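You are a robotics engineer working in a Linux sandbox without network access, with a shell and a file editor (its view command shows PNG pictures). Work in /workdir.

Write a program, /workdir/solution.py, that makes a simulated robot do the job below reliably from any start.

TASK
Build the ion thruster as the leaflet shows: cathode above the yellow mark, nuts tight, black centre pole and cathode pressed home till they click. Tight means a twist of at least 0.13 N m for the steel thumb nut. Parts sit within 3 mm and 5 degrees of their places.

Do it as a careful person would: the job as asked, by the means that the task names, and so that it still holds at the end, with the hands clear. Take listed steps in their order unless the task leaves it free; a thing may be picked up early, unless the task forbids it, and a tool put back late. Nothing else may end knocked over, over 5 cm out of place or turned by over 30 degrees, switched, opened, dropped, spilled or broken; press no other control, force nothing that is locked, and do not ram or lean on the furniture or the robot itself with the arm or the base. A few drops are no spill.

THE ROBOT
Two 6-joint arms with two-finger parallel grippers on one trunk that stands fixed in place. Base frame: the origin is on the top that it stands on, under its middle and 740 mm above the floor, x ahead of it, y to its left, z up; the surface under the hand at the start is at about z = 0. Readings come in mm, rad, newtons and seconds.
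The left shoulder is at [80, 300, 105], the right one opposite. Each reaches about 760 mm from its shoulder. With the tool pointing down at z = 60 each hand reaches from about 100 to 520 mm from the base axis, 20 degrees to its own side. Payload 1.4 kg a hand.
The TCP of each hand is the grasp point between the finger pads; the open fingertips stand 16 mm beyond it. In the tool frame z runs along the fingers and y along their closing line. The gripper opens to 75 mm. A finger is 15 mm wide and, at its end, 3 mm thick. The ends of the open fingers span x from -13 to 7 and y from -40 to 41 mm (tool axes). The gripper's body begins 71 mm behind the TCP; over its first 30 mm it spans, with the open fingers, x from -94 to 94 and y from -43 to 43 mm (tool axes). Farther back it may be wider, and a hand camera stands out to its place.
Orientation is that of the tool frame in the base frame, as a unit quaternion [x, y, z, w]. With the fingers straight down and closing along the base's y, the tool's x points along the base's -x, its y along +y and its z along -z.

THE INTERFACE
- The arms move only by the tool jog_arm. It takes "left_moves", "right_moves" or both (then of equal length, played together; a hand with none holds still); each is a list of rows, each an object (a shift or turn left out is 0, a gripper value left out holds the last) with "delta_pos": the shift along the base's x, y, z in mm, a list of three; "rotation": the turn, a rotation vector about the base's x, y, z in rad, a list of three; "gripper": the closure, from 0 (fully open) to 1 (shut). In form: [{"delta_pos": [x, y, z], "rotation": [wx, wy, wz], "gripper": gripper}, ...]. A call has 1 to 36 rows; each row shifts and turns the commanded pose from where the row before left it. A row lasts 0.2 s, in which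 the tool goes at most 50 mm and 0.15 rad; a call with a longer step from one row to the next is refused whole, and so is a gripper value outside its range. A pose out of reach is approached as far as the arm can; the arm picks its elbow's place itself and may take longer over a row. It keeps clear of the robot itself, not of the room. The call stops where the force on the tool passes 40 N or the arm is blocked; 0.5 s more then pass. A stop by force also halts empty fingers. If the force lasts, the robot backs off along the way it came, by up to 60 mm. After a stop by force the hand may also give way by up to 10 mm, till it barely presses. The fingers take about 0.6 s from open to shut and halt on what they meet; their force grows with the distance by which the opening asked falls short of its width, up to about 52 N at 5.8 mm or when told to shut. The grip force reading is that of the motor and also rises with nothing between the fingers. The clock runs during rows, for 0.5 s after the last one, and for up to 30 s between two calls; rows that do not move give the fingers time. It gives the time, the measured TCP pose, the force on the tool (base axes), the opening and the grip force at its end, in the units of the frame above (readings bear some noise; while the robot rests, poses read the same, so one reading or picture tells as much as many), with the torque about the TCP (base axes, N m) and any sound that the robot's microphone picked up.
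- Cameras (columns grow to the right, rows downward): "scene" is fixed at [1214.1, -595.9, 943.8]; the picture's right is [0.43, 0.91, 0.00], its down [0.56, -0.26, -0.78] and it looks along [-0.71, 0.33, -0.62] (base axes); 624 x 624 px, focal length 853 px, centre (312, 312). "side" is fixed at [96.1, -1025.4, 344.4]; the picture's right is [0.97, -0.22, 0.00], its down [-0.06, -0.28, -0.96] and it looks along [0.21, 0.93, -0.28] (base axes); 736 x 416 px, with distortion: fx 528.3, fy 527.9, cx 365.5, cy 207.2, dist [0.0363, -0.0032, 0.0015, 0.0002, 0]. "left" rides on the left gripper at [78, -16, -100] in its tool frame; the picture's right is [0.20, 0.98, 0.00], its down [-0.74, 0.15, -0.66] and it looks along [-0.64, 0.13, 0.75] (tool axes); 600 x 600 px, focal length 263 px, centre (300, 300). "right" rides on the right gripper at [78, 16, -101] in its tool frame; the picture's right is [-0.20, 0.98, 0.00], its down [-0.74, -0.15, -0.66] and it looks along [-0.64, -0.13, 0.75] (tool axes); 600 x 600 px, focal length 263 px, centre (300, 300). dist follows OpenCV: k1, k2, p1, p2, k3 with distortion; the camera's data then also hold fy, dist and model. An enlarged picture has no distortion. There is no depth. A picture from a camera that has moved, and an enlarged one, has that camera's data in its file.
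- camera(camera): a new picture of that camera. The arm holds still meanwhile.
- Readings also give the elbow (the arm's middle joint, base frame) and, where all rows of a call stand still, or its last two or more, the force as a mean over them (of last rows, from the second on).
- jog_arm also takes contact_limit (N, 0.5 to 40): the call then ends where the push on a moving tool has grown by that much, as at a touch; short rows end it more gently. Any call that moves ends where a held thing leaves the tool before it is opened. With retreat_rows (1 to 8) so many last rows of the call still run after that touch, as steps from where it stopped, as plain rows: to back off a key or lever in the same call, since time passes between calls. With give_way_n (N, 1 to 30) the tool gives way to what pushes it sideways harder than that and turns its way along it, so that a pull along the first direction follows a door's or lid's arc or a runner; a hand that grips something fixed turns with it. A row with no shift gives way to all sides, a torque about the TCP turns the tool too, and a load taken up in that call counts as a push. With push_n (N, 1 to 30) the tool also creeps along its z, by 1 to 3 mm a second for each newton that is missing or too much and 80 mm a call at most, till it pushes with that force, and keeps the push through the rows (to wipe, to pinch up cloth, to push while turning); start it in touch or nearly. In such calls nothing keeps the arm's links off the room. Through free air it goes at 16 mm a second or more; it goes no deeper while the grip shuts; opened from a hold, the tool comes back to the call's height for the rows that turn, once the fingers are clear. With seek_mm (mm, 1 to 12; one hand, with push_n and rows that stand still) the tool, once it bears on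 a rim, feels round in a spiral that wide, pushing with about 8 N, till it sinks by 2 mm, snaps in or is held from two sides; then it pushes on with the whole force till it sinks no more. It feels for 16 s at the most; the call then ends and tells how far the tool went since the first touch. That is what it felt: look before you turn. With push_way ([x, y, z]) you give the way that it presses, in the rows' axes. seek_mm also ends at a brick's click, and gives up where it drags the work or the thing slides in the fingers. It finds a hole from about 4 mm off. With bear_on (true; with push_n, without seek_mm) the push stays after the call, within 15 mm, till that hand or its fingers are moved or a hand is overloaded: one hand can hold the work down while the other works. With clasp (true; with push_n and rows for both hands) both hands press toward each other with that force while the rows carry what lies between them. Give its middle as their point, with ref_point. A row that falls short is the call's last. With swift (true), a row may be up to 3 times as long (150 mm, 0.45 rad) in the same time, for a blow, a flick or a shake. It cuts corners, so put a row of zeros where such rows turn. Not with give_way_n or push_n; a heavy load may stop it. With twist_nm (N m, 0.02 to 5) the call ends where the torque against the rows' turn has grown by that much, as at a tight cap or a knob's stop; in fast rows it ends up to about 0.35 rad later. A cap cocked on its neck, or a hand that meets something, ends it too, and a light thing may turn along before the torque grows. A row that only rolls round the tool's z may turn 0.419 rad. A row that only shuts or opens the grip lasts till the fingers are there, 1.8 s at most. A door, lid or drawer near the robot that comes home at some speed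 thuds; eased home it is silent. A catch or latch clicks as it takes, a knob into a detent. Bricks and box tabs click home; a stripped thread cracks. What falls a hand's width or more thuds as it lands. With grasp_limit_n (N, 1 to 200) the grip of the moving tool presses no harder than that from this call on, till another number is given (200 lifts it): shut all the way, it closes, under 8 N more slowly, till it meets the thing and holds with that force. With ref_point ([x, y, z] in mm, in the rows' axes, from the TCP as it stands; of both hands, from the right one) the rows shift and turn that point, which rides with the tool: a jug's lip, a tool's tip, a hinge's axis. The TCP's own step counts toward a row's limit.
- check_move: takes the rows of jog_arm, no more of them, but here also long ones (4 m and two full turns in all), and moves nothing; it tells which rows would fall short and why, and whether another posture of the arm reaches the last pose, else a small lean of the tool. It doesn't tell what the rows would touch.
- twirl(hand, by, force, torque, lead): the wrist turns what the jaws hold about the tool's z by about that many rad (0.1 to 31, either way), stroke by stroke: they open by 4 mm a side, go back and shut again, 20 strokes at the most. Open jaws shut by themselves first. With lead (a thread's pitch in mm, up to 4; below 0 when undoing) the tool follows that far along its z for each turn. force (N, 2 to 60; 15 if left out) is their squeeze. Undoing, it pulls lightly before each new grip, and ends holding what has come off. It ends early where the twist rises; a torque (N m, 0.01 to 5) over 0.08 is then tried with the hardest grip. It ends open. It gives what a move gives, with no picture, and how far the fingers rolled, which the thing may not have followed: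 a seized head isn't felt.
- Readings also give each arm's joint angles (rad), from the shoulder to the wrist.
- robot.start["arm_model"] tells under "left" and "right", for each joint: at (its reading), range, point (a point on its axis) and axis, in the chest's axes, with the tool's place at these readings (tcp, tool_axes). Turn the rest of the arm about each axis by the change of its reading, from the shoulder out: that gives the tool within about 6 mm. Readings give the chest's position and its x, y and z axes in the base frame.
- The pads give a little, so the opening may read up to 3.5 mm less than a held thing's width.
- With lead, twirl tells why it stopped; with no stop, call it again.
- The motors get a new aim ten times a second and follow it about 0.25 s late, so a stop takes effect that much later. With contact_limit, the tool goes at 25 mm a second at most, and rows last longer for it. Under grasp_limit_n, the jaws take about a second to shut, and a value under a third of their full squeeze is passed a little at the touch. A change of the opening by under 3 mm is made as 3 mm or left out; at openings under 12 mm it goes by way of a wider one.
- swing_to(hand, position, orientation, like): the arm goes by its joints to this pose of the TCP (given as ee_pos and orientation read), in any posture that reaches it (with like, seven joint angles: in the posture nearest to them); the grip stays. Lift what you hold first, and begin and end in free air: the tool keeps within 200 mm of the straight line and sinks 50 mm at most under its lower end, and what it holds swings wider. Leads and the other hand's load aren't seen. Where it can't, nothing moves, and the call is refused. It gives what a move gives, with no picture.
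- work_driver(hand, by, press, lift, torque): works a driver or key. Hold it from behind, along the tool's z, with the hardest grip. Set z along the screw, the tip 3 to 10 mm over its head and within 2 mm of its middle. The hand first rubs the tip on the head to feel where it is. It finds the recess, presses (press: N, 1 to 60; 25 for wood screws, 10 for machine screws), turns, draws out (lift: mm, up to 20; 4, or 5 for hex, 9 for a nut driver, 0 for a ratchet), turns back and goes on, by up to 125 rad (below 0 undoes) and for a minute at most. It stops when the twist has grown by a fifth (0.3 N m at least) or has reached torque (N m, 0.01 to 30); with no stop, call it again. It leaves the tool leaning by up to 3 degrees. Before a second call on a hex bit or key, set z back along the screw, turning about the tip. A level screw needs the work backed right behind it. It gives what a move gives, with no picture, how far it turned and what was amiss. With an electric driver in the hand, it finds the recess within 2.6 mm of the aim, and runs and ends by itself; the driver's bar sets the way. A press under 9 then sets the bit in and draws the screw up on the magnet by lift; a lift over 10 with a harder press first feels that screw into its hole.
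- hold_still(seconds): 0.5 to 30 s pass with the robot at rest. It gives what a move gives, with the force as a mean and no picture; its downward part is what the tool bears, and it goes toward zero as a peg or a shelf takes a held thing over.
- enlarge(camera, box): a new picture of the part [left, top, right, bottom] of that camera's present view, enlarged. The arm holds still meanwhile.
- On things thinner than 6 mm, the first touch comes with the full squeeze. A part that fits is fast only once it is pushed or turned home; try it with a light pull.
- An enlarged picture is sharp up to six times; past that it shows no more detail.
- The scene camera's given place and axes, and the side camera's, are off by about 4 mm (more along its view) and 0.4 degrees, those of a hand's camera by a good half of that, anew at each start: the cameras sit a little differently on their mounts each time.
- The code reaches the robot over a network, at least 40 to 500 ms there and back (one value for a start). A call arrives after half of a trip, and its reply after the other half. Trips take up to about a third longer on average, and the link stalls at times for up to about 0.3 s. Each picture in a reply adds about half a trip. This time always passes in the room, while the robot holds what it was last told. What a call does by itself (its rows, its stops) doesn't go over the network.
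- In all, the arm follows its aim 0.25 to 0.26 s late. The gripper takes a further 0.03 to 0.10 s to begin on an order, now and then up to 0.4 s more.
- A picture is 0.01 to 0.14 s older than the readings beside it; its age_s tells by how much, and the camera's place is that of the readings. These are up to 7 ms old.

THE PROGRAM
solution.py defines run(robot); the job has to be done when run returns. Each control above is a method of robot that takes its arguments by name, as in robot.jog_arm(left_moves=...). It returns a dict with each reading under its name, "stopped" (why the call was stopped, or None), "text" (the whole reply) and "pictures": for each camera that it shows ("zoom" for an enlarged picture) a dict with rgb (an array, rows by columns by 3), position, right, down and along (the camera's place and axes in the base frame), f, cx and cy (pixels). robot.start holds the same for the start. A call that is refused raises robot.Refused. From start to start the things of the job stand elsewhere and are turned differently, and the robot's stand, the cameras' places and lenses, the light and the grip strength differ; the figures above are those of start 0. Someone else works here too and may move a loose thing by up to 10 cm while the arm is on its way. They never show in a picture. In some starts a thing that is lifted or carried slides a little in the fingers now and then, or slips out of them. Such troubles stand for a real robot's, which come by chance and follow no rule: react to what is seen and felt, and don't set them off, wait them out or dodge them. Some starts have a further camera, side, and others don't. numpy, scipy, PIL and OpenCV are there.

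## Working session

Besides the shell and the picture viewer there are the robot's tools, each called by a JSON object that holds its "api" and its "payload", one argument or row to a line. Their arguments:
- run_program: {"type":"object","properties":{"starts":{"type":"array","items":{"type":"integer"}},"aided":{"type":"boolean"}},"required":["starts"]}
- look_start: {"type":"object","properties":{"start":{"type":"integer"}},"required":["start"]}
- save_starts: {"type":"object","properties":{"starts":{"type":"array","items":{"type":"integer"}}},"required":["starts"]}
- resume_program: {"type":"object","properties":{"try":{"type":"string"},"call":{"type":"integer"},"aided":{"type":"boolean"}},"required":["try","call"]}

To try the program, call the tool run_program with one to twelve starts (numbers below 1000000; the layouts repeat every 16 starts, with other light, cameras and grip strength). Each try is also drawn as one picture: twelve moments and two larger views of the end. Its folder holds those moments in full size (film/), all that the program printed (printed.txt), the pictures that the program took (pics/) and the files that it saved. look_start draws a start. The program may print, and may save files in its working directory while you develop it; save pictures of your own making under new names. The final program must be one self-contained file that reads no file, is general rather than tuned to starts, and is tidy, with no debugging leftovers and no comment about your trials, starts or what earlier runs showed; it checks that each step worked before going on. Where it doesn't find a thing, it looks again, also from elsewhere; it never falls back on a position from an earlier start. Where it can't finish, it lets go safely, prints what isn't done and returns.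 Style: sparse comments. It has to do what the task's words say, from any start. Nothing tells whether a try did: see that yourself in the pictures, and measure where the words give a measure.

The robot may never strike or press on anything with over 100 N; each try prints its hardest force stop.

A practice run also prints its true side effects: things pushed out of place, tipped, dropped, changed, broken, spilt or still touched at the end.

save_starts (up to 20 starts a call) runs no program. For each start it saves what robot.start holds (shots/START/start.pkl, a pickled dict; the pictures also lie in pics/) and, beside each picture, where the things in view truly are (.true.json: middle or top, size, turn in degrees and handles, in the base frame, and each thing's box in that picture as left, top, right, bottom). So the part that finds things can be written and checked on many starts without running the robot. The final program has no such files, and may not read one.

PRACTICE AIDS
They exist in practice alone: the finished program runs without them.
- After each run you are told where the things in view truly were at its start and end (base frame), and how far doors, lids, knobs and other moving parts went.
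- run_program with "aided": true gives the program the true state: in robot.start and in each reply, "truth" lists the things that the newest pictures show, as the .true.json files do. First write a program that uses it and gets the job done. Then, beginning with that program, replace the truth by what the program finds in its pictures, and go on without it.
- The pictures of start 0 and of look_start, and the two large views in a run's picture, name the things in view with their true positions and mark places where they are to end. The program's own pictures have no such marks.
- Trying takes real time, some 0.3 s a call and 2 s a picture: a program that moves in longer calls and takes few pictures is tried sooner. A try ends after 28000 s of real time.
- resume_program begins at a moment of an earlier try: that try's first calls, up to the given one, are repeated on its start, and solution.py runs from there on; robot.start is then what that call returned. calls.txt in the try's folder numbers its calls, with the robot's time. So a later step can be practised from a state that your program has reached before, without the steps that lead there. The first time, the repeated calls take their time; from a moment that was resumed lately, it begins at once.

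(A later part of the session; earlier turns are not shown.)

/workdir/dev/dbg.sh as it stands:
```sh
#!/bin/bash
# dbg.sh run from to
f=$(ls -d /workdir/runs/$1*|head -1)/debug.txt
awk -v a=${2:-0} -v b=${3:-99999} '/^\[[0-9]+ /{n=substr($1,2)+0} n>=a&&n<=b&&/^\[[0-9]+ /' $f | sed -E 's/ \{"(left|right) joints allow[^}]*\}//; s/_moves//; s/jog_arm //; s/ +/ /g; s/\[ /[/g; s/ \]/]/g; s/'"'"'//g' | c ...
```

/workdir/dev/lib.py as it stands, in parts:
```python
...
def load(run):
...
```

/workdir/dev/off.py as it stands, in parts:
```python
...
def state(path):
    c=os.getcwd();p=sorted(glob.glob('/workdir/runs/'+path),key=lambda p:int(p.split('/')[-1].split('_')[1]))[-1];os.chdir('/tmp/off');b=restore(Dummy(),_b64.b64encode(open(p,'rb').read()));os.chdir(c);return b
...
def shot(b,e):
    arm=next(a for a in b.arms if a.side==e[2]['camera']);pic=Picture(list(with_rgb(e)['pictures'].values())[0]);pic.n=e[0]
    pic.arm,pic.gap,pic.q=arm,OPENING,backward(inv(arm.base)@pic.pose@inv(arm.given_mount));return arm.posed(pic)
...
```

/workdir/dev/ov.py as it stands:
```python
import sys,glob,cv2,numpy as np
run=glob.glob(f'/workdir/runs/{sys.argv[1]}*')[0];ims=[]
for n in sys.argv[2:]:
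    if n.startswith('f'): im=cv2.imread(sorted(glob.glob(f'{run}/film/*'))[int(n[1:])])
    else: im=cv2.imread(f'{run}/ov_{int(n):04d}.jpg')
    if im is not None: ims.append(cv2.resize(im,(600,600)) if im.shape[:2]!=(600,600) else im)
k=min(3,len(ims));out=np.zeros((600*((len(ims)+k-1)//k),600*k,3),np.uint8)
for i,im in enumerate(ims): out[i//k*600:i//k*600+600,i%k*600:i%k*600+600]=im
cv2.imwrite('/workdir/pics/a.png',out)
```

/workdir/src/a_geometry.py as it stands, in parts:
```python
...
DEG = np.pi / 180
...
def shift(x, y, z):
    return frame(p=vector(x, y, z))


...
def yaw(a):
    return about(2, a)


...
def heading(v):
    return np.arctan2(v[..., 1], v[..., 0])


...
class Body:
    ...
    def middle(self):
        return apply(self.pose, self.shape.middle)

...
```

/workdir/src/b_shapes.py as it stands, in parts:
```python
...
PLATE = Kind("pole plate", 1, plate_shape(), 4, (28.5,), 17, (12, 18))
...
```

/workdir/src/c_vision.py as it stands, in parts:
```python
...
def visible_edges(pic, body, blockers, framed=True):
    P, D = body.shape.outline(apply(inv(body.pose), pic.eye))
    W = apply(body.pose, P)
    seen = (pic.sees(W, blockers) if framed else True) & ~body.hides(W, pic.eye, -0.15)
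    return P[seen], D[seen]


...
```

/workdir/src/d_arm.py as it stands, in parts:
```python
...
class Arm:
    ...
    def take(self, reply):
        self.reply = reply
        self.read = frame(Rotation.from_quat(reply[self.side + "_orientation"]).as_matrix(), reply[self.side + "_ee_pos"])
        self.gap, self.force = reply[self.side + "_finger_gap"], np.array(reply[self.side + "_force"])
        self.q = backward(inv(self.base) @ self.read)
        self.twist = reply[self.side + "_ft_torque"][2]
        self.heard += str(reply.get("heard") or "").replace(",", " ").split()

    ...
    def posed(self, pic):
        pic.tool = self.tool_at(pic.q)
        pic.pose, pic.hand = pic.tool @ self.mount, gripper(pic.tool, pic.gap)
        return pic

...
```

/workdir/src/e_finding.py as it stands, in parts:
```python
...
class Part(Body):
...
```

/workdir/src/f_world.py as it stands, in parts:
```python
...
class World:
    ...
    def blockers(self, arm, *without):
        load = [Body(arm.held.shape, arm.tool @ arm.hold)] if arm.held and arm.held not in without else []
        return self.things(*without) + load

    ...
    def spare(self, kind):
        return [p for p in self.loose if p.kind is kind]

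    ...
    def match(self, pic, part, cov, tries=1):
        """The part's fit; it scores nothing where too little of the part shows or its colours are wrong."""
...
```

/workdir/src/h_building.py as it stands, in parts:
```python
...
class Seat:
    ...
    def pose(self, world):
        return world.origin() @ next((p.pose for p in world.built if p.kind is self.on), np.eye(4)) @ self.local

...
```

```bash
cd /workdir; dev/dbg.sh 023_start2 428 432 200; dev/dbg.sh 023_start0 248 256 200; python dev/ov.py 023_start2 431; cp pics/a.png pics/b.png; python dev/ov.py 023_start0 255; python - <<'EOF'
import cv2,numpy as np
a=cv2.imread('/workdir/pics/a.png');b=cv2.imread('/workdir/pics/b.png');cv2.imwrite('/workdir/pics/a.png',cv2.resize(np.hstack([b,a]),None,fx=1.4,fy=1.4))
EOF
```

```text
[428 812s] {right: 1} [408.4 -325.9 110.4] F [2.2 0.3 0.3] M [0.03 -0.01 -0.03] gap 26.4 0.1 
[429 812s] {right: 1, swift: True} [408.1 -324.7 110.8] F [0.2 0.8 0.5] M [-0.06 0.02 0.04] gap 26.4 0.1 
[430 813s] {right: 3} [409.2 -323.6 136.8] F [-1.3 -0.2 -0.9] M [0.03 -0.02 0.01] gap 26.4 0.1 
[430 813s] examine right seat thumb nut[38. 38. 86.]
[431 815s] fit sight_thruster measure thruster 0.71/586 [-1.03 -0.99 -0.42 -0.36 0.07 0.09] at [369.5 -285.3 -0.4] f=1214
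[431 815s] fit g examine thumb nut 0.81/193 [1.08 0.25 1.97 0.04 -0.02 0.] at [411.7 -322.2 88.] f=1214
[431 815s] examine -> 1.97
[431 815s] tighten TROUBLE a nut is not tight
[431 815s] recover
[431 815s] tighten seat thumb nut[38. 38. 86.]
[432 816s] {right: 1} [409.3 -323.6 136.5] F [-0.6 -0.2 -0.5] M [0.02 -0.02 -0.04] gap 26.4 0.0 
[248 494s] fit sight_thruster measure thruster 0.83/358 [-1.26 1.62 0.13 0.26 -0.03 0.12] at [348.5 -103.8 0.1] f=940
[248 494s] fit look check_hold large coil 0.90/168 [-0.01 0. 0.04 0. -0. -0.] at [382.5 -66.5 83.5] f=940
[248 494s] MISS True [-0.6 1.14 45.35 0.27 0.05 -0.29]
[249 496s] {left: 2, contact_limit: 12} [387.4 -61.7 128.7] F [1. -1.4 -1.7] M [0.01 0.02 -0.02] gap 27.3 52.4 
[250 497s] fit sight_thruster measure thruster 0.83/353 [0.04 0.52 0.12 0.2 -0.07 -0.07] at [347.4 -105. 0.1] f=940
[250 497s] fit look check_hold large coil 0.89/168 [0. -0.01 -0.02 -0.01 0.01 0.] at [384.1 -67. 83.1] f=940
[250 497s] MISS True [-0.49 -0.18 45.25 -0.07 0.05 -0.11]
[251 500s] {left: 4, contact_limit: 8} [387.4 -61.1 121.6] F [1.6 -1. -0.4] M [0.05 0. 0.01] gap 27.3 52.5 
[252 503s] {left: 8, contact_limit: 8} [386.8 -62. 85.4] F [-0.1 -1.4 -1.6] M [-0.05 0.04 -0.06] gap 27.3 51.7 
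[253 504s] {left: 1} [386.7 -62.6 86.7] F [0. 0.5 -0.3] M [0.01 -0.01 0.02] gap 36.2 0.1 
[254 505s] {left: 3} [387.2 -63. 115.1] F [-0.8 0.3 -1.7] M [0.02 0. 0.01] gap 36.2 0.0 
[254 505s] examine left seat large coil[-38. 38. 38.]
[255 506s] fit sight_thruster measure thruster 0.69/556 [0.39 -0.98 -1.08 0.02 0.17 -0.41] at [345.9 -105.4 -1.1] f=1039
[255 506s] fit g examine large coil 0.94/204 [0.46 -0.45 2.78 -0.8 0.35 -0.] at [384. -67. 40.8] f=1039
[255 506s] examine -> 2.78
[255 506s] mount TROUBLE the large coil is not in its place
[255 506s] recover
[256 508s] {left: 4} [387.3 -63. 136.6] F [-2.6 1.6 -0.1] M [-0.01 -0.02 0.03] gap 36.2 0.0 
[256 508s] mount seat large coil[-38. 38. 38.]
[256 508s] fetch seat large coil[-38. 38. 38.]
[256 508s] locate large coil
[256 508s] search large coil 4
```

View /workdir/pics/a.png

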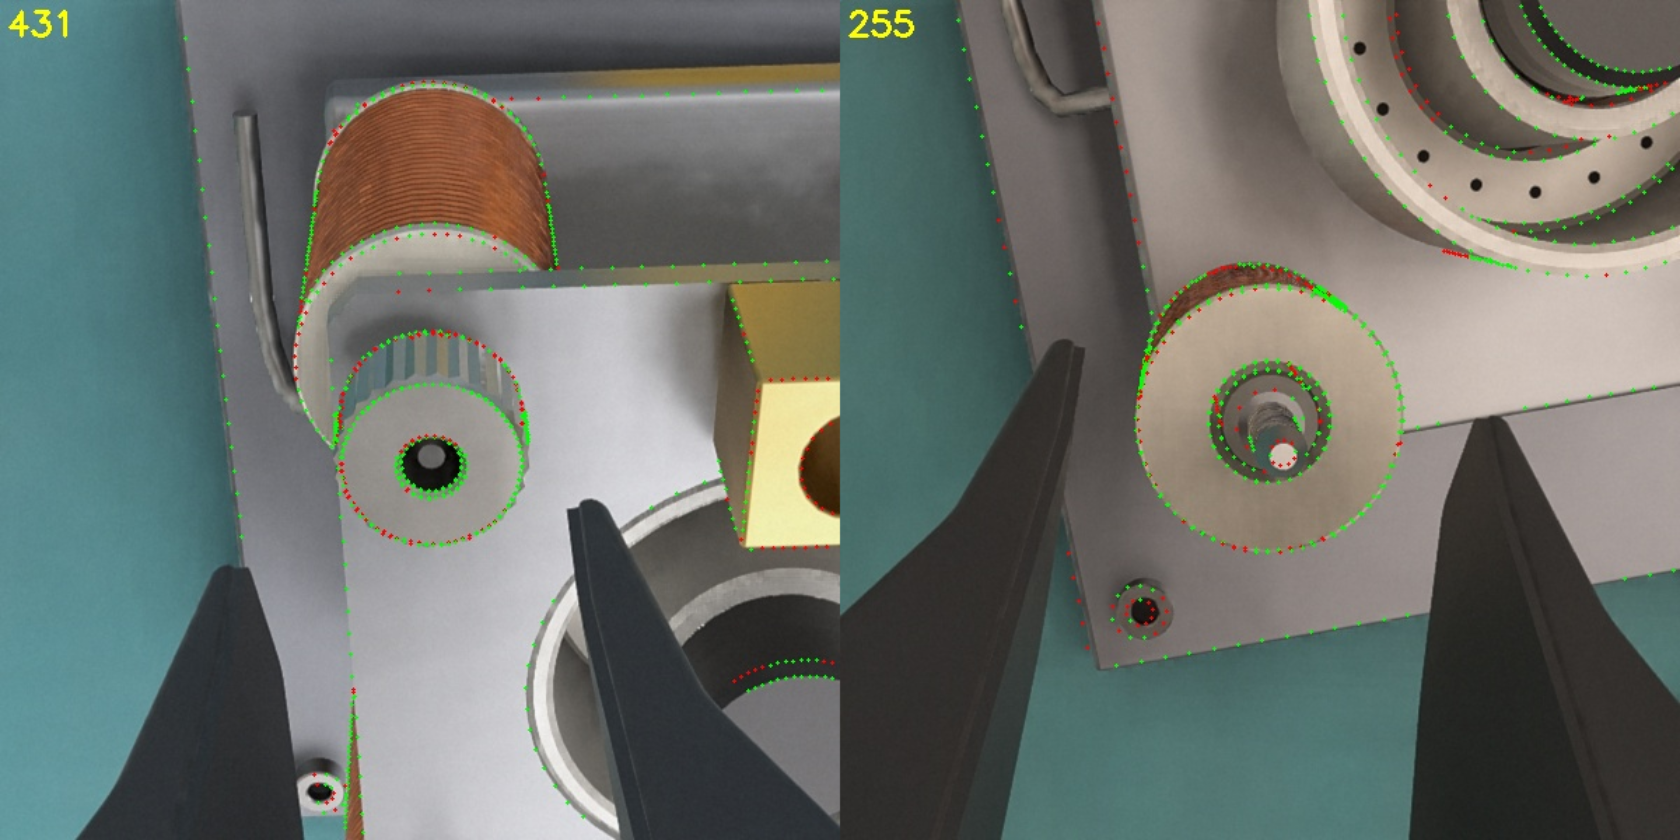

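```bash
cd /workdir; dev/dbg.sh 023_start1 284 304 220
```

```text
[284 577s] {right: 4, contact_limit: 8} [383.5 -203.1 115.2] F [1.3 0.9 -1.4] M [-0.05 0.04 0.02] gap 27.0 53.6 
[285 580s] {right: 8, contact_limit: 8} [383.3 -202.8 78.] F [0.9 0.6 -0.6] M [-0.04 0. 0.] gap 27.0 54.1 
[286 581s] {right: 1} [383.5 -202.5 78.1] F [-0.4 0. -0.2] M [-0.01 0. 0.03] gap 36.0 0.1 
[287 582s] {right: 3} [383.6 -203.3 106.5] F [0. 0.6 -1.4] M [0.01 0.01 0.03] gap 36.0 0.0 
[287 582s] examine right seat large coil[38. -38. 38.]
[288 583s] fit sight_thruster measure thruster 0.70/782 [-0.45 -0.29 0.11 -0.11 0.07 0.36] at [391.6 -137.9 0.1] f=897
[288 583s] fit g examine large coil 0.86/228 [0.01 0.36 -0.04 0.22 0.28 0.] at [388.7 -191.5 38.] f=897
[288 583s] examine -> -0.04
[288 583s] SAVED 288 s9
[288 583s] mount seat pole plate[0. 0. 82.]
[288 583s] fetch seat pole plate[0. 0. 82.]
[288 583s] locate pole plate
[288 583s] locate -> [pole plate@[328. -157. 13.], pole plate@[573. -401. 16.]]
[288 583s] plan pole plate@[328. -157. 13.] site[392. -138. 82.]
[288 583s] plan pole plate@[573. -401. 16.] site[392. -138. 82.]
[288 585s] plan -> opt(cost=1.63 arm=right above=[-0.34 0.88 0.91 0.93 -0.41 -0.52] part=pole plate@[573. -401. 16.] goal=site[268. -516. 0.] grips=[[[0. -1. -0. 39.5]
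[289 588s] {right: 18} [584.3 -435.5 130.] F [-4.3 0.9 -1.3] M [-0.04 -0.02 0.02] gap 36.0 0.1 
[290 589s] fit recheck match cathode 0.40/216 [-16.48 -7.59 5.06 11.2 -0.22 -0.03] at [623.7 -312.5 0.1] f=263
[291 590s] fit inspect match cathode 0.13/212 [-0.66 10.11 -2.19 0.6 4.19 0.03] at [621.2 -313.8 24.8] f=1579
[291 590s] fit inspect match cathode 0.12/216 [-0.66 10.1 -2.07 0.51 4.73 0.01] at [621.3 -313.7 24.7] f=1579
[291 590s] scan 1.4s + [] - [cathode@[624. -287. 11.]]
[291 590s] grasp right pole plate@[573. -401. 16.] [39.5 -7.1 21.7 -106.7 106.7 34.7] opt(cost=0.23 above=[-0.34 0.88 0.91 0.92 -0.41 -0.52] gap=31.00)
[292 592s] {right: 1} [584.8 -435.4 129.4] F [-0.4 0.3 -1.5] M [-0.01 0.03 0.06] gap 30.9 0.0 
[293 593s] {right: 4} [582.8 -435.7 47.8] F [-0.9 0.2 0.4] M [0.01 0.02 0.02] gap 30.9 0.0 
[294 593s] fit inspect match pole plate 0.00/0 [0. 0. 0. 0. 0. 0.] at [573.3 -401. 4.] f=484
[294 593s] fit inspect match pole plate 0.98/365 [-0.42 -5.46 2.29 0.2 0.19 -0.09] at [568.1 -402.6 6.3] f=484
[295 595s] {right: 3, contact_limit: 12} [576.9 -436.5 26.9] F [1.1 -0.7 0.] M [-0.01 0.02 0.] gap 30.9 0.1 
[296 595s] fit inspect match pole plate 0.00/0 [0. -0. 0. 0. 0. 0.] at [567.4 -402.7 4.8] f=484
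[296 595s] fit inspect match pole plate 0.95/358 [0.96 2.1 -0.03 0.05 -0.18 -0.02] at [569.7 -402.8 4.8] f=484
[297 596s] {right: 1, contact_limit: 12} [580.2 -437.3 16.8] F [3.5 -1.2 0.3] M [0.06 0.02 -0.04] gap 30.9 0.0 
[298 597s] {right: 1, contact_limit: 12} [580.8 -438.1 17.5] F [-0.9 0.8 -0.4] M [-0.02 -0.01 -0.04] gap 30.9 0.1 
[299 598s] {right: 1, grasp_limit_n: 50} [580.8 -437.4 18.7] F [0. -1.4 0.2] M [0.18 0.28 0.01] gap 18.9 54.0 
[299 598s] grasp TROUBLE the pole plate was not gripped
[299 598s] fetch TROUBLE the pole plate was not gripped
[299 598s] mount TROUBLE the pole plate was not gripped
[299 598s] recover
[300 604s] {right: 19} [576.5 -438.1 113.4] F [-2.6 0.8 -2.1] M [-0.03 -0.02 0.02] gap 16.7 53.3 
[300 604s] mount seat pole plate[0. 0. 82.]
[300 604s] fetch seat pole plate[0. 0. 82.]
[300 604s] locate pole plate
[300 604s] locate -> [pole plate@[328. -157. 13.], pole plate@[570. -403. 16.]]
[300 604s] plan pole plate@[328. -157. 13.] site[392. -138. 82.]
[300 604s] plan pole plate@[570. -403. 16.] site[392. -138. 82.]
[300 605s] plan -> opt(cost=1.63 arm=right above=[-0.34 0.86 0.94 0.91 -0.41 -0.52] part=pole plate@[570. -403. 16.] goal=site[268. -516. 0.] grips=[[[0. -1. -0. 39.5]
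[301 610s] {right: 7} [580.2 -438.5 126.8] F [3.9 -2.9 -1.8] M [-0.05 0.03 -0.04] gap 16.7 54.1 
[302 611s] scan 0.5s + [] - []
[302 611s] grasp right pole plate@[570. -403. 16.] [39.5 -7.1 21.7 -106.7 106.7 34.7] opt(cost=0.22 above=[-0.34 0.86 0.94 0.91 -0.41 -0.52] gap=31.00)
[303 613s] {right: 1} [583.3 -440. 130.2] F [3.1 -1.5 -0.2] M [-0.01 0.04 -0.01] gap 30.8 0.0 {heard: thud}
[304 614s] {right: 4} [580.7 -437.1 49.2] F [-4. 1.9 -1.3] M [0.01 -0.03 0.01] gap 30.8 0.1 
```

```bash
cd /workdir; cat dev/lib.py | head -40; sed -n 29,265p src/a_geometry.py
```

```text
import pickle,json,glob,sys,time
for _f in sorted(glob.glob('/workdir/src/*.py')): exec(compile(open(_f).read(),_f,'exec'))
np.set_printoptions(precision=2,suppress=True,linewidth=200)
def overlay(pic,body,blockers=(),k=1,im=None):
    if im is None: im=cv2.resize(pic.rgb,None,fx=k,fy=k,interpolation=cv2.INTER_CUBIC)
    P,D=visible_edges(pic,body,blockers)
    if len(P)<2: return im
    uv,t=pic.tangents(apply(body.pose,P),D@body.pose[:3,:3].T);at,_=edges_across(pic,uv,t,3)
    for q,o in zip(uv,np.abs(at).min(1)): cv2.circle(im,tuple(np.round((q+.5)*k-.5).astype(int)),1,(0,255,0) if o<1.1 else (255,0,0),-1)
    return im
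def sheet(ims,n,name='a',scale=1):
    h=max(i.shape[0] for i in ims);w=max(i.shape[1] for i in ims);out=np.zeros((h*((len(ims)+n-1)//n),w*n,3),np.uint8)
    for i,im in enumerate(ims): out[i//n*h:i//n*h+im.shape[0],i%n*w:i%n*w+im.shape[1]]=im
    if scale!=1: out=cv2.resize(out,None,fx=scale,fy=scale,interpolation=cv2.INTER_AREA)
    cv2.imwrite(f'/workdir/pics/{name}.png',out[...,::-1])
def fit_dims(make,D,views,fixed,cov,sig=(3,2,1.5,1.2,1,.8,.7,.6,.6),blockers=lambda k:()):
    names=list(D);d=np.array([D[k] for k in names],float);d0=d.copy();nd=len(d);poses=[v[1] for v in views];mk=lambda d:make(**dict(zip(names,d)))
    for s in sig:
        sh=mk(d);shs=[mk(d+1e-4*u) for u in np.eye(nd)];H=np.eye(nd)*2;g=2*(d0-d);sc=[]
        for k,(pic,p0) in enumerate(views):
            f=settle(pic,Body(sh,poses[k]),poses[k],cov,blockers(k),2*s);T=poses[k]=f.pose;sc.append(f.score);eye=apply(inv(T),pic.eye)
            P,Dn=sh.outline(eye);W=apply(T,P);ok=pic.sees(W,blockers(k))&~Body(sh,T).hides(W,pic.eye,-.15)
            uv,t=pic.tangents(W[ok],Dn[ok]@T[:3,:3].T);at,st=edges_across(pic,uv,t,np.ceil(3*s));A=image_rates(pic,T,P[ok],np.c_[t[:,1],-t[:,0]])
            Ps=[q.outline(eye)[0] for q in shs];B=np.array([(((Q-P)[ok]/1e-4)*A[:,:3]).sum(1) if len(Q)==len(P) and np.abs(Q-P).max()<.01 else 0*A[:,0] for Q in Ps]).T
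            w=np.sqrt(st/(st.max(1,keepdims=True)+6))*np.exp(-.5*(at/s)**2);w/=w.sum(1,keepdims=True)+.1;W1=w.sum(1);r=(w*at).sum(1)/(W1+1e-9);q=np.sqrt(W1)
            A=np.vstack([A*q[:,None],np.diag([.01,.01,.01,1,1,1])]);B=np.vstack([B*q[:,None],np.zeros((6,nd))]);r=np.r_[r*q,np.zeros(6)]
            Q=np.linalg.qr(A)[0];B=B-Q@(Q.T@B);H+=B.T@B;g+=B.T@r
        for nme in fixed: i=names.index(nme);H[i,i]+=1e8;g[i]+=1e8*(d0[i]-d[i])
        d=d+np.linalg.solve(H,g)
    print({k:float(round(v,2)) for k,v in zip(names,d)},np.array(sc))
    return mk(d),poses

def load(run):
    out=[];f=open(f'/workdir/runs/{run}/log.pkl','rb')
    while True:
        try: out.append(pickle.load(f))
        except Exception: break
    files=sorted((p for p in glob.glob(f'/workdir/runs/{run}/pics/*.png')),key=lambda p:int(p.split('/')[-1].split('_')[0]))
    rest=[p for p in files if not p.split('/')[-1].startswith('000_')]
    shots=[(k,v) for e in out[1:] for k,v in e[3]['pictures'].items()]
def frame(R=np.eye(3), p=(0, 0, 0)):
    T = np.zeros(np.broadcast_shapes(np.shape(R)[:-2], np.shape(p)[:-1]) + (4, 4))
    T[..., :3, :3], T[..., :3, 3], T[..., 3, 3] = R, p, 1
    return T


def vector(*parts):
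    return np.stack(np.broadcast_arrays(*parts), -1).astype(float)


def shift(x, y, z):
    return frame(p=vector(x, y, z))


def about(axis, a):
    T, i, j = frame(p=vector(0, 0, 0 * a)), (axis + 1) % 3, (axis + 2) % 3
    T[..., i, i] = T[..., j, j] = np.cos(a)
    T[..., j, i], T[..., i, j] = np.sin(a), -np.sin(a)
    return T


def roll(a):
    return about(0, a)


def pitch(a):
    return about(1, a)


def yaw(a):
    return about(2, a)


def nudge(e):
    return frame(Rotation.from_rotvec(e[..., 3:]).as_matrix(), e[..., :3])


def offset(T):
    return np.concatenate([T[..., :3, 3], Rotation.from_matrix(T[..., :3, :3]).as_rotvec()], -1)


def apply(T, P):
    return np.asarray(P) @ T[:3, :3].T + T[:3, 3]


def unit(v):
    return v / (norm(v, axis=-1, keepdims=True) + 1e-12)


def heading(v):
    return np.arctan2(v[..., 1], v[..., 0])


def angle(a, b):
    return np.arctan2(norm(np.cross(a, b), axis=-1), (a * b).sum(-1))


def spread(move, degrees):
    return np.diag(np.r_[np.ones(3) * move, np.ones(3) * DEG * degrees] ** 2)


def carried(cov, T):
    """A covariance of small moves, in the axes of the frame T."""
    back = T[:3, :3].T
    A = np.block([[back, back @ np.cross(T[:3, 3], np.eye(3))], [np.zeros((3, 3)), back]])
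    return A @ cov @ A.T


class Cylinder:
    def __init__(self, r, z0, z1, x=0.0, y=0.0):
        self.r, self.z0, self.z1, self.xy = r, z0, z1, np.array([x, y])

    def distance(self, P):
        out = norm(P[:, :2] - self.xy, axis=1) - self.r
        off = np.maximum(self.z0 - P[:, 2], P[:, 2] - self.z1)
        return np.where((out > 0) & (off > 0), np.hypot(out, off), np.maximum(out, off))

    def crosses(self, P, D, grow):
        o = P[:, :2] - self.xy
        a, b = (D[:, :2] ** 2).sum(1) + 1e-9, (o * D[:, :2]).sum(1)
        w = np.sqrt(np.maximum(b * b - a * ((o * o).sum(1) - (self.r + grow) ** 2), 0))
        t = (np.array([[self.z0 - grow], [self.z1 + grow]]) - P[:, 2]) / (D[:, 2] + 1e-9)
        return np.maximum((-b - w) / a, t.min(0)).clip(0) < np.minimum((w - b) / a, t.max(0)).clip(None, 1)

    def points(self, step):
        rings = np.linspace(self.z0, self.z1, 2 + int((self.z1 - self.z0) / step))
        return np.vstack([circle(self.r, z, *self.xy, step=step)[0] for z in rings])


class Tube(Cylinder):
    """One sees into it from its ends."""

    def __init__(self, r, bore, z0, z1):
        super().__init__(r, z0, z1)
        self.bore = bore

    def crosses(self, P, D, grow):
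        mouth = P + D * (np.where(D[:, 2:] > 0, self.z1, self.z0) - P[:, 2:]) / (D[:, 2:] + 1e-9)
        within = (norm(P[:, :2], axis=1) < self.bore) & (P[:, 2] > self.z0) & (P[:, 2] < self.z1)
        return super().crosses(P, D, grow) & ~(within & (norm(mouth[:, :2], axis=1) < self.bore - grow))


class Hull:
    def __init__(self, corners):
        self.corners = np.array(corners, float)
        self.hull = ConvexHull(self.corners)
        planes = np.unique(self.hull.equations.round(6), axis=0)
        self.n, self.d = planes[:, :3], planes[:, 3]

    def distance(self, P):
        return (P @ self.n.T + self.d).max(1)

    def crosses(self, P, D, grow):
        rate = D @ self.n.T + 1e-9
        t = (grow - P @ self.n.T - self.d) / rate
        return np.where(rate < 0, t, 0).max(1).clip(0) < np.where(rate > 0, t, 1).min(1).clip(None, 1)

    def points(self, step):
        found = [self.corners]
        for a, b, c in self.corners[self.hull.simplices]:
            n = 1 + int(1.5 * max(norm(b - a), norm(c - a), norm(c - b)) / step)
            u, v = np.nonzero(np.add.outer(np.arange(n + 1), np.arange(n + 1)) <= n)
            found.append(a + np.outer(u / n, b - a) + np.outer(v / n, c - a))
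        P = np.vstack(found)
        return P[np.unique(np.floor(P / step), axis=0, return_index=True)[1]]


def box(x0, x1, y0, y1, z0, z1):
    return Hull([(x, y, z) for x in (x0, x1) for y in (y0, y1) for z in (z0, z1)])


def circle(r, z, x=0.0, y=0.0, step=2.0):
    n = max(10, int(2 * np.pi * r / step))
    a = (np.arange(n) + 0.5) * 2 * np.pi / n
    c, s = np.cos(a), np.sin(a)
    return np.c_[x + r * c, y + r * s, z + 0 * a], np.c_[-s, c, 0 * a]


def line(a, b, step=2.0):
    a, b = np.array(a, float), np.array(b, float)
    n = max(2, int(norm(b - a) / step))
    return a + np.outer((np.arange(n) + 1) / (n + 1), b - a), np.tile(unit(b - a), (n, 1))


def rectangle(x0, x1, y0, y1, z, step=2.0):
    c = [(x0, y0, z), (x1, y0, z), (x1, y1, z), (x0, y1, z)]
    return joined([line(c[i - 1], c[i], step) for i in range(4)])


def joined(edges):
    return np.vstack([e[0] for e in edges]), np.vstack([e[1] for e in edges])


class Shape:
    """Solids hide and collide; edges, rims and the outlines of flanks are sought in pictures.

    A rim (r, z, out, up) is a circle; if it has a normal, it shows only where a face with that normal does.
    """

    def __init__(self, solids, edges=(), rims=(), flanks=(), step=2.0, grid=4.0):
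        self.solids, self.edges, self.rims, self.flanks, self.step = solids, list(edges), rims, flanks, step
        self.bound(np.vstack([s.points(grid) for s in solids]))

    @cached_property
    def corners(self):
        return self.points[ConvexHull(self.points).vertices]

    def bound(self, points):
        self.points, self.lo, self.hi = points, points.min(0), points.max(0)
        self.middle, self.radius = (self.lo + self.hi) / 2, norm(self.hi - self.lo) / 2

    def outline(self, eye):
        edges = list(self.edges)
        for r, z, out, up in self.rims:
            P, D = circle(r, z, step=self.step)
            shows = (unit(eye - P) * unit(np.c_[P[:, :2] * out / r, np.full(len(P), up)])).sum(1) >= 0.12 * any((out, up))
            edges.append((P[shows], D[shows]))
        for c in self.flanks:
            view = eye[:2] - c.xy
            half = np.arccos(min(1.0, c.r / (norm(view) + 1e-9)))
            for a in heading(view) + np.array([half, -half]) if half else ():
                xy = c.xy + c.r * np.array([np.cos(a), np.sin(a)])
                edges.append(line([*xy, c.z0], [*xy, c.z1], self.step))
        return joined(edges)

    def hides(self, P, eye, grow):
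        return np.any([s.crosses(P, eye - P, grow) for s in self.solids], axis=0)

    def distance(self, P):
        return np.min([s.distance(P) for s in self.solids], axis=0)


class Group(Shape):
    def __init__(self, bodies):
        self.bodies = bodies
        self.bound(np.vstack([b.points for b in bodies]))

    def outline(self, eye):
        return joined([b.outline(eye) for b in self.bodies])

    def hides(self, P, eye, grow):
        return np.any([b.hides(P, eye, grow) for b in self.bodies], axis=0)

    def distance(self, P):
        return np.min([b.shape.distance(apply(inv(b.pose), P)) for b in self.bodies], axis=0)


class Body:
    def __init__(self, shape, pose):
        self.shape, self.pose = shape, pose

    @property
    def middle(self):
        return apply(self.pose, self.shape.middle)

    @property
    def points(self):
        return apply(self.pose, self.shape.points)

    def outline(self, eye):
        P, D = self.shape.outline(apply(inv(self.pose), eye))
        return apply(self.pose, P), D @ self.pose[:3, :3].T

    def hides(self, P, eye, grow):
        way, middle = unit(P - eye), self.middle - eye
        hidden = middle @ middle - (way @ middle).clip(0) ** 2 < (self.shape.radius + 2) ** 2
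        if hidden.any():
            back = inv(self.pose)
            hidden[hidden] = self.shape.hides(apply(back, P[hidden]), apply(back, eye), grow)
        return hidden

    def clearance(self, P, limit=15.0):
        Q = apply(inv(self.pose), P)
        Q = Q[np.all((Q > self.shape.lo - limit) & (Q < self.shape.hi + limit), axis=1)]
        return min(limit, self.shape.distance(Q).min()) if len(Q) else limit
```

```bash
cd /workdir/dev; sed -n 40,60p lib.py; cat > t.py <<'EOF'
from off import *
run='023_start1'
b=state(run+'/state_288*');w=b.world
L=load(run);e=next(e for e in L if e[0]==294)
pic=shot(b,e);pic.gap=31;pic.arm.posed(pic)
part=[p for p in w.spare(PLATE) if p.middle[0]>500][0]
erect = shift(*part.middle) @ yaw(heading(part.pose[:, 0])) @ shift(*-part.shape.middle)
p=Part(PLATE,erect)
print(len(visible_edges(pic,p,w.blockers(pic.arm,p))[0]),len(visible_edges(pic,p,w.blockers(pic.arm,part))[0]))
EOF
python t.py
```

```text
    shots=[(k,v) for e in out[1:] for k,v in e[3]['pictures'].items()]
    for k,v in out[0][3]['pictures'].items(): v['file']=f'/workdir/runs/{run}/pics/000_{k}.png'
    if len(rest)!=len(shots): print('picture count differs',len(rest),len(shots))
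    for (k,v),p in zip(shots[::-1],rest[::-1]): v['file']=p
    return out
def with_rgb(entry):
    reply=dict(entry[3]);reply['pictures']={k:dict(v,rgb=np.ascontiguousarray(cv2.imread(v['file'])[...,::-1])) for k,v in reply['pictures'].items()};return reply
def rgb(entry): return list(with_rgb(entry)['pictures'].values())[0]['rgb']
def turn(x,y,z): return nudge(np.array([0,0,0,x,y,z],float))
import re
def views(run,pat,shape,most=4,every=1):
    L={e[0]:e for e in load(run)};V=[]
    for n,m in re.findall(rf'\[(\d+) \d+s\] +fit {pat}.* at \[(.*?)\]',open(f'/workdir/runs/{run}/debug.txt').read())[::every][:most]:
        p=np.array(m.split(),float);pic=Picture(list(with_rgb(L[int(n)])['pictures'].values())[0])
        c=pic.eye+pic.pose[:3,2]*norm(p+shape.middle-pic.eye)-shape.middle
        fs=[fit(pic,Body(shape,shift(*q)),spread(5,3),tries=3) for q in (p,c)];f=max(fs,key=lambda f:f.score*(f.count>100))
        if f.score>.45: V.append((pic,f.pose))
    return V
0 365
```

```bash
cd /workdir; grep -n "pole plate" runs/023_start1/debug.txt | head -12 | cut -c1-330; grep -n "cathode@\|match cathode " runs/023_start1/debug.txt | grep -v holder | head -20 | cut -c1-200; cat runs/023_start1/printed.txt | head -30 | cut -c1-400
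```

```text
103:[72 158s] search pole plate 5
117:[80 205s] tile 80 pole plate []
118:[82 216s]   fit inspect match pole plate 0.58/282 [-2.18 -5.4  -0.47  0.52  0.11  0.7 ] at [170.8 -30.2  10.4] f=658
119:[82 216s]   fit inspect match pole plate 0.58/279 [-8.42 -5.51 -0.47  0.5   0.11  1.06] at [165.8 -26.6   9.4] f=658
120:[82 216s] tile 81 pole plate []
121:[84 219s]   fit inspect match pole plate 0.60/139 [ 0.48  0.25  0.04 -0.    0.06 -0.21] at [ 319.4 -164.9   10.2] f=867
122:[84 219s]   fit inspect match pole plate 0.59/140 [ 0.67  2.11  0.06  0.    0.09 -2.45] at [ 320.3 -166.3   10.9] f=867
123:[84 219s] tile 83 pole plate ['pole plate@[ 328. -157.   13.] 0.60 tilt 74']
132:[88 225s]   fit inspect match pole plate 1.00/363 [ 0.88  0.61 -0.7   0.25 -0.09  0.02] at [ 574.  -400.1    4.5] f=1081
133:[88 226s] scan 2.0s + ['pole plate@[ 574. -400.   16.] 1.00'] - []
2891:[288 583s] mount seat pole plate[ 0.  0. 82.]
2892:[288 583s] fetch seat pole plate[ 0.  0. 82.]
135:[91 232s]   fit inspect match cathode 0.85/232 [ 0.55 -0.11 -0.39 -0.02 -0.14  0.  ] at [ 617.6 -309.9   17.1] f=1579
136:[91 233s]   fit inspect match cathode 0.38/228 [  0.37   0.59 -10.91   1.12   3.66   0.05] at [ 637.5 -251.9    2.9] f=1579
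137:[91 233s]   fit inspect match cathode 0.47/207 [-11.16   0.07 -13.98   0.14  21.15   0.04] at [ 647.  -253.7   -4.2] f=1579
138:[91 233s] tile 90 cathode ['cathode@[ 626. -286.   11.] 0.85 tilt 103']
1131:[141 333s]   fit recheck match cathode 0.58/233 [ 4.6   1.17 -3.95 -2.73  0.64  0.02] at [ 613.9 -311.8   21.7] f=263
1132:[142 334s]   fit inspect match cathode 0.74/231 [ 1.75 -4.09 -0.52 -0.77  0.27 -0.  ] at [ 613.7 -309.6   15.1] f=1579
1133:[142 334s]   fit inspect match cathode 0.75/231 [ 1.73 -4.11 -0.51 -0.77  0.26  0.  ] at [ 613.7 -309.5   15.1] f=1579
2929:[290 589s]   fit recheck match cathode 0.40/216 [-16.48  -7.59   5.06  11.2   -0.22  -0.03] at [ 623.7 -312.5    0.1] f=263
2930:[291 590s]   fit inspect match cathode 0.13/212 [-0.66 10.11 -2.19  0.6   4.19  0.03] at [ 621.2 -313.8   24.8] f=1579
2931:[291 590s]   fit inspect match cathode 0.12/216 [-0.66 10.1  -2.07  0.51  4.73  0.01] at [ 621.3 -313.7   24.7] f=1579
2932:[291 590s] scan 1.4s + [] - ['cathode@[ 624. -287.   11.]']
4889:[719 1371s]   fit inspect match cathode 0.79/208 [-3.71  2.49  0.08 -1.55 -0.86  0.  ] at [ 656.6 -320.6    8.7] f=1579
4890:[719 1371s]   fit inspect match cathode 0.43/208 [ -2.88   0.5  -13.28   0.86   2.96   0.03] at [ 665.6 -256.     4.1] f=1579
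4891:[719 1371s]   fit inspect match cathode 0.44/207 [ 3.6   1.61 13.53 -0.78 -6.22 -0.01] at [ 656.9 -281.9    8.1] f=1579
4892:[719 1371s] tile 718 cathode ['cathode@[ 659. -295.    8.] 0.79 tilt 92']
4893:[719 1371s] locate -> [cathode@[ 659. -295.    8.]]
4894:[719 1371s] plan cathode@[ 659. -295.    8.] site[ 419. -168.   92.]
4901:[719 1372s] locate -> [cathode@[ 659. -295.    8.]]
4902:[719 1372s] plan cathode@[ 659. -295.    8.] site[ 419. -168.   92.]
4909:[719 1372s] locate -> [cathode@[ 659. -295.    8.]]
, in fetch
    raise Trouble(f"the {seat.kind.name} can't be reached")
<run_path>.Trouble: the cathode can't be reached
```

```bash
cd /workdir; grep -hE "(scan .* \+ \['|tile .*\[')" runs/023*/debug.txt | grep -oE "'[a-z ]+@\[[^]]*\] [01]\.[0-9]+( tilt [0-9]+)?" | sed -E "s/@\[[^]]*\]//; s/'//" | python -c "
import sys,collections,re
D=collections.defaultdict(list)
for l in sys.stdin:
    m=re.match(r'([a-z ]+) ([\d.]+)(.*)',l);D[m[1]].append(float(m[2]))
for k,v in D.items(): print(k,sorted(v)[:14])"; dev/dbg.sh 023_start6 714 736 200 | grep -v "^\[[0-9]* [0-9]*s\] {" | head -30; python dev/ov.py 023_start6 735 f11
```

```text
large coil [0.74, 0.75, 0.77, 0.78, 0.79, 0.8, 0.8, 0.81, 0.81, 0.82, 0.82, 0.82, 0.83, 0.84]
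small coil [0.73, 0.76, 0.78, 0.79, 0.79, 0.81, 0.83, 0.86]
thumb nut [0.69, 0.74, 0.75, 0.77, 0.77, 0.77, 0.77, 0.77, 0.78, 0.78, 0.79, 0.8, 0.8, 0.81]
anode ring [0.88, 0.93, 0.94, 0.94, 0.94, 0.95, 0.95, 0.96]
pole plate [0.6, 0.96, 0.97, 0.98, 0.99, 0.99, 0.99, 1.0, 1.0]
ceramic channel [0.89, 0.9, 0.91, 0.92, 0.92, 0.92, 0.93, 0.93]
centre pole [0.67, 0.67, 0.68, 0.79, 0.81, 0.83, 0.85, 0.85, 0.86, 0.92, 0.94]
cathode holder [0.7, 0.73, 0.76, 0.78, 0.79, 0.79, 0.86, 0.99]
cathode [0.71, 0.72, 0.74, 0.75, 0.78, 0.78, 0.79, 0.8, 0.85, 0.85, 0.85, 0.88, 0.89, 0.9]
[715 1657s] fit recheck match cathode 0.47/233 [6.69 -17.37 -7.38 -6.72 1.28 -0.1] at [117.9 -402.9 11.4] f=263
[716 1658s] fit inspect match cathode 0.41/232 [-3.06 -16.58 -6.65 0.44 5.99 0.05] at [120.7 -403.5 2.] f=1253
[716 1659s] fit inspect match cathode 0.41/231 [-3.16 -16.72 -6.67 0.21 6. 0.01] at [120.6 -403.5 1.9] f=1253
[716 1659s] scan 1.6s + [] - [cathode@[146. -377. 7.]]
[716 1659s] locate cathode
[716 1659s] search cathode 10
[719 1664s] scan 0.2s + [] - []
[721 1667s] fit inspect match cathode 0.80/206 [-2.68 4.54 0.22 5.97 2.18 0.1] at [138.9 -401.2 8.] f=1361
[721 1667s] fit inspect match cathode 0.31/207 [-14.34 2.41 17.42 -0.31 8.94 -0.01] at [150.3 -369. -7.6] f=1361
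[721 1667s] fit inspect match cathode 0.29/207 [-6.31 -2.56 2.16 -6.3 2.92 0.06] at [158. -355.2 0.8] f=1361
[721 1667s] tile 720 cathode [cathode@[147. -377. 7.] 0.80 tilt 92]
[721 1667s] locate -> [cathode@[147. -377. 7.]]
[721 1667s] plan cathode@[147. -377. 7.] site[323. -194. 92.]
[721 1770s] plan -> opt(cost=4.32 arm=right above=[-0.84 -0.3 2.42 1.28 0.01 1.02] part=cathode@[147. -377. 7.] goal=site[172. 6. 8.] grips=[[[0.99 0. -0.1 1.25]
[726 1789s] fit recheck match cathode 0.49/239 [18.76 -10.4 -2.41 0.57 -11.81 -0.] at [124.6 -398.6 24.2] f=263
[727 1790s] fit inspect match cathode 0.78/234 [3.93 -14.51 -7.69 0.28 0.53 0.] at [122.2 -403.9 9.] f=1233
[728 1791s] fit inspect match cathode holder 0.90/115 [4.67 -9.31 -6.61 -0.46 -1.62 0.] at [282.5 -536.2 -3.2] f=1579
[728 1791s] scan 2.2s + [] - []
[728 1793s] grasp right cathode@[130. -379. 8.] [12. 0. 31. -0. -90. -0.] opt(cost=2.18 above=[-0.74 -0.21 2.37 1.36 0.15 1.12] gap=21.00)
[735 1801s] fit inspect match cathode 0.19/180 [-1.26 0.28 -1.51 0.38 3.02 -0.01] at [121.6 -405.1 7.3] f=1316
[735 1801s] fit inspect match cathode 0.17/179 [-3.86 0.3 -0.7 0.41 9.91 -0.] at [121.1 -404.2 4.8] f=1316
[735 1801s] grasp TROUBLE the cathode is not where it was
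[735 1801s] fetch TROUBLE the cathode is not where it was
[735 1801s] mount TROUBLE the cathode is not where it was
[735 1801s] recover
[736 1802s] mount seat cathode[39.5 0. 8.]
[736 1802s] fetch seat cathode[39.5 0. 8.]
[736 1802s] locate cathode
[736 1802s] search cathode 10
```

View /workdir/pics/a.png

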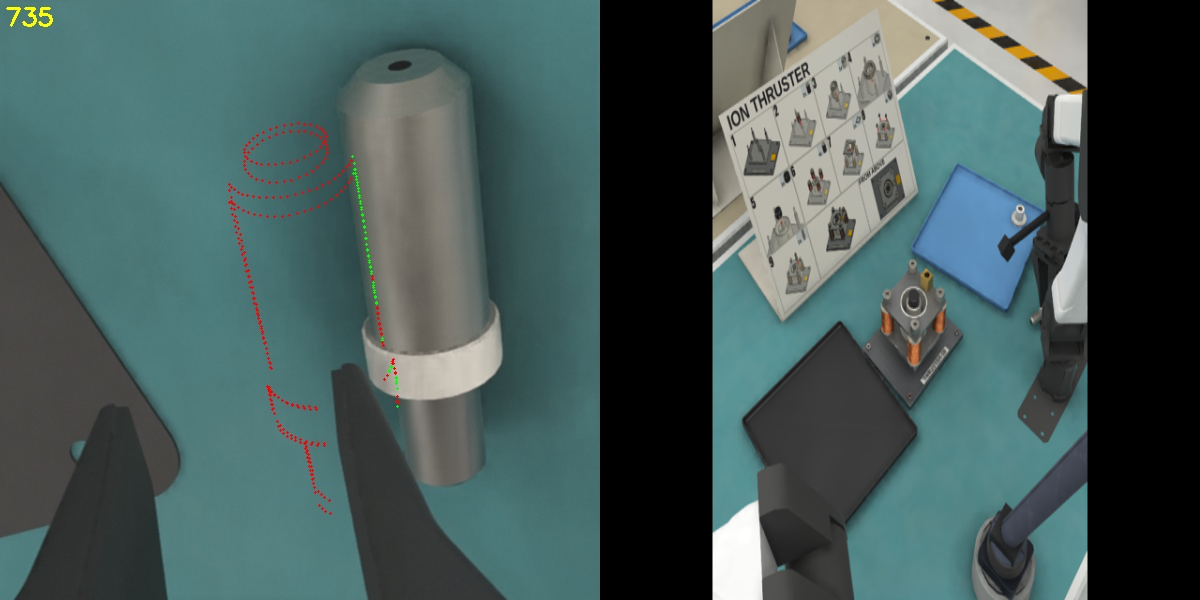

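```bash
cd /workdir; dev/dbg.sh 023_start6 722 735 200 | grep  "^\[[0-9]* [0-9]*s\] {" | head -30; cd dev; cat > t.py <<'EOF'
from off import *
run='023_start6'
b=state(run+'/state_713*');w=b.world;a=b.arms[0]
for e in load(run):
    if 722<=e[0]<=734 and e[1]=='jog_arm':
        a.take(e[3]);print(e[0],a.q,np.array(e[3]['right_joint angles']))
print(w.belief.x[a.errors][:10]/DEG)
EOF
python t.py; python ov.py 023_start6 727 728 721
```

```text
[722 1786s] {right: 13} [157.6 -354.2 142.7] F [0.5 0.1 0.5] M [0.02 0.04 -0.02] gap 75.0 0.0 {right hand out of reach, approached as far as the arm can: "row 13 (row 13: the arm would meet the robots
[723 1787s] {right: 2} [157.6 -354.2 142.7] F [0. -0.2 1.] M [-0.02 0.01 -0.01] gap 75.0 0.1 {right hand out of reach, approached as far as the arm can: "row 1 (row 1: the arm would meet the robots bo
[724 1788s] {right: 2} [157.6 -354.2 142.7] F [1.1 -0.4 1.4] M [0. 0.06 0.01] gap 75.0 0.0 {right hand out of reach, approached as far as the arm can: "row 1 (row 1: the arm would meet the robots body
[725 1788s] {right: 2} [157.6 -354.2 142.7] F [0.6 0.1 0.6] M [0.03 0.03 -0.01] gap 75.0 0.1 {right hand out of reach, approached as far as the arm can: "row 1 (row 1: the arm would meet the robots bo
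[729 1796s] {right: 13} [157.3 -352.7 144.7] F [0.5 -0.2 -0.1] M [0. 0.04 0.03] gap 75.0 0.1 
[730 1796s] {right: 2} [157.3 -352.7 144.7] F [0.6 -0.1 0.3] M [0. 0. 0.01] gap 75.0 0.1 {right hand out of reach, approached as far as the arm can: "row 1 (row 1: the arm would meet the robots body; 
[731 1797s] {right: 2} [157.3 -352.7 144.7] F [0. 0.1 -0.4] M [-0.01 -0.02 0.01] gap 75.0 0.2 {right hand out of reach, approached as far as the arm can: "row 1 (row 1: the arm would meet the robots b
[732 1797s] {right: 2} [157.3 -352.7 144.7] F [-0.3 -0.1 -0.3] M [-0.01 -0.01 -0.01] gap 75.0 0.1 {right hand out of reach, approached as far as the arm can: "row 1 (row 1: the arm would meet the robo
[733 1798s] {right: 1} [156.8 -353.2 145.1] F [-0.3 -0.3 1.] M [0. -0.01 0.] gap 21.3 0.0 
[734 1800s] {right: 13} [138.5 -352.9 58.2] F [-0.1 -0.4 0.] M [0.06 0.03 0.03] gap 21.3 0.1 
722 [-0.79 -1.17  2.37  1.3   0.02  0.92] [-0.79 -1.17  0.    2.37  1.3   1.59  0.92]
723 [-0.79 -1.17  2.37  1.3   0.02  0.92] [-0.79 -1.17  0.    2.37  1.3   1.59  0.92]
724 [-0.79 -1.17  2.37  1.3   0.02  0.92] [-0.79 -1.17  0.    2.37  1.3   1.59  0.92]
725 [-0.79 -1.17  2.37  1.3   0.02  0.92] [-0.79 -1.17  0.    2.37  1.3   1.59  0.92]
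729 [-0.77 -1.19  2.37  1.3   0.03  0.94] [-0.78 -1.19  0.    2.37  1.3   1.6   0.93]
730 [-0.77 -1.19  2.37  1.3   0.03  0.94] [-0.78 -1.19  0.    2.37  1.3   1.6   0.93]
731 [-0.77 -1.19  2.37  1.3   0.03  0.94] [-0.78 -1.19  0.    2.37  1.3   1.6   0.93]
732 [-0.77 -1.19  2.37  1.3   0.03  0.94] [-0.78 -1.19  0.    2.37  1.3   1.6   0.93]
733 [-0.78 -1.19  2.37  1.3   0.03  0.94] [-0.78 -1.19  0.    2.37  1.3   1.6   0.93]
734 [-0.75 -0.21  2.37  1.37  0.15  1.11] [-0.75 -0.21  0.    2.37  1.37  1.72  1.11]
[ 0.43 -0.2   0.1  -6.27 -0.44  2.63  0.38  0.29  0.74  0.16]
```

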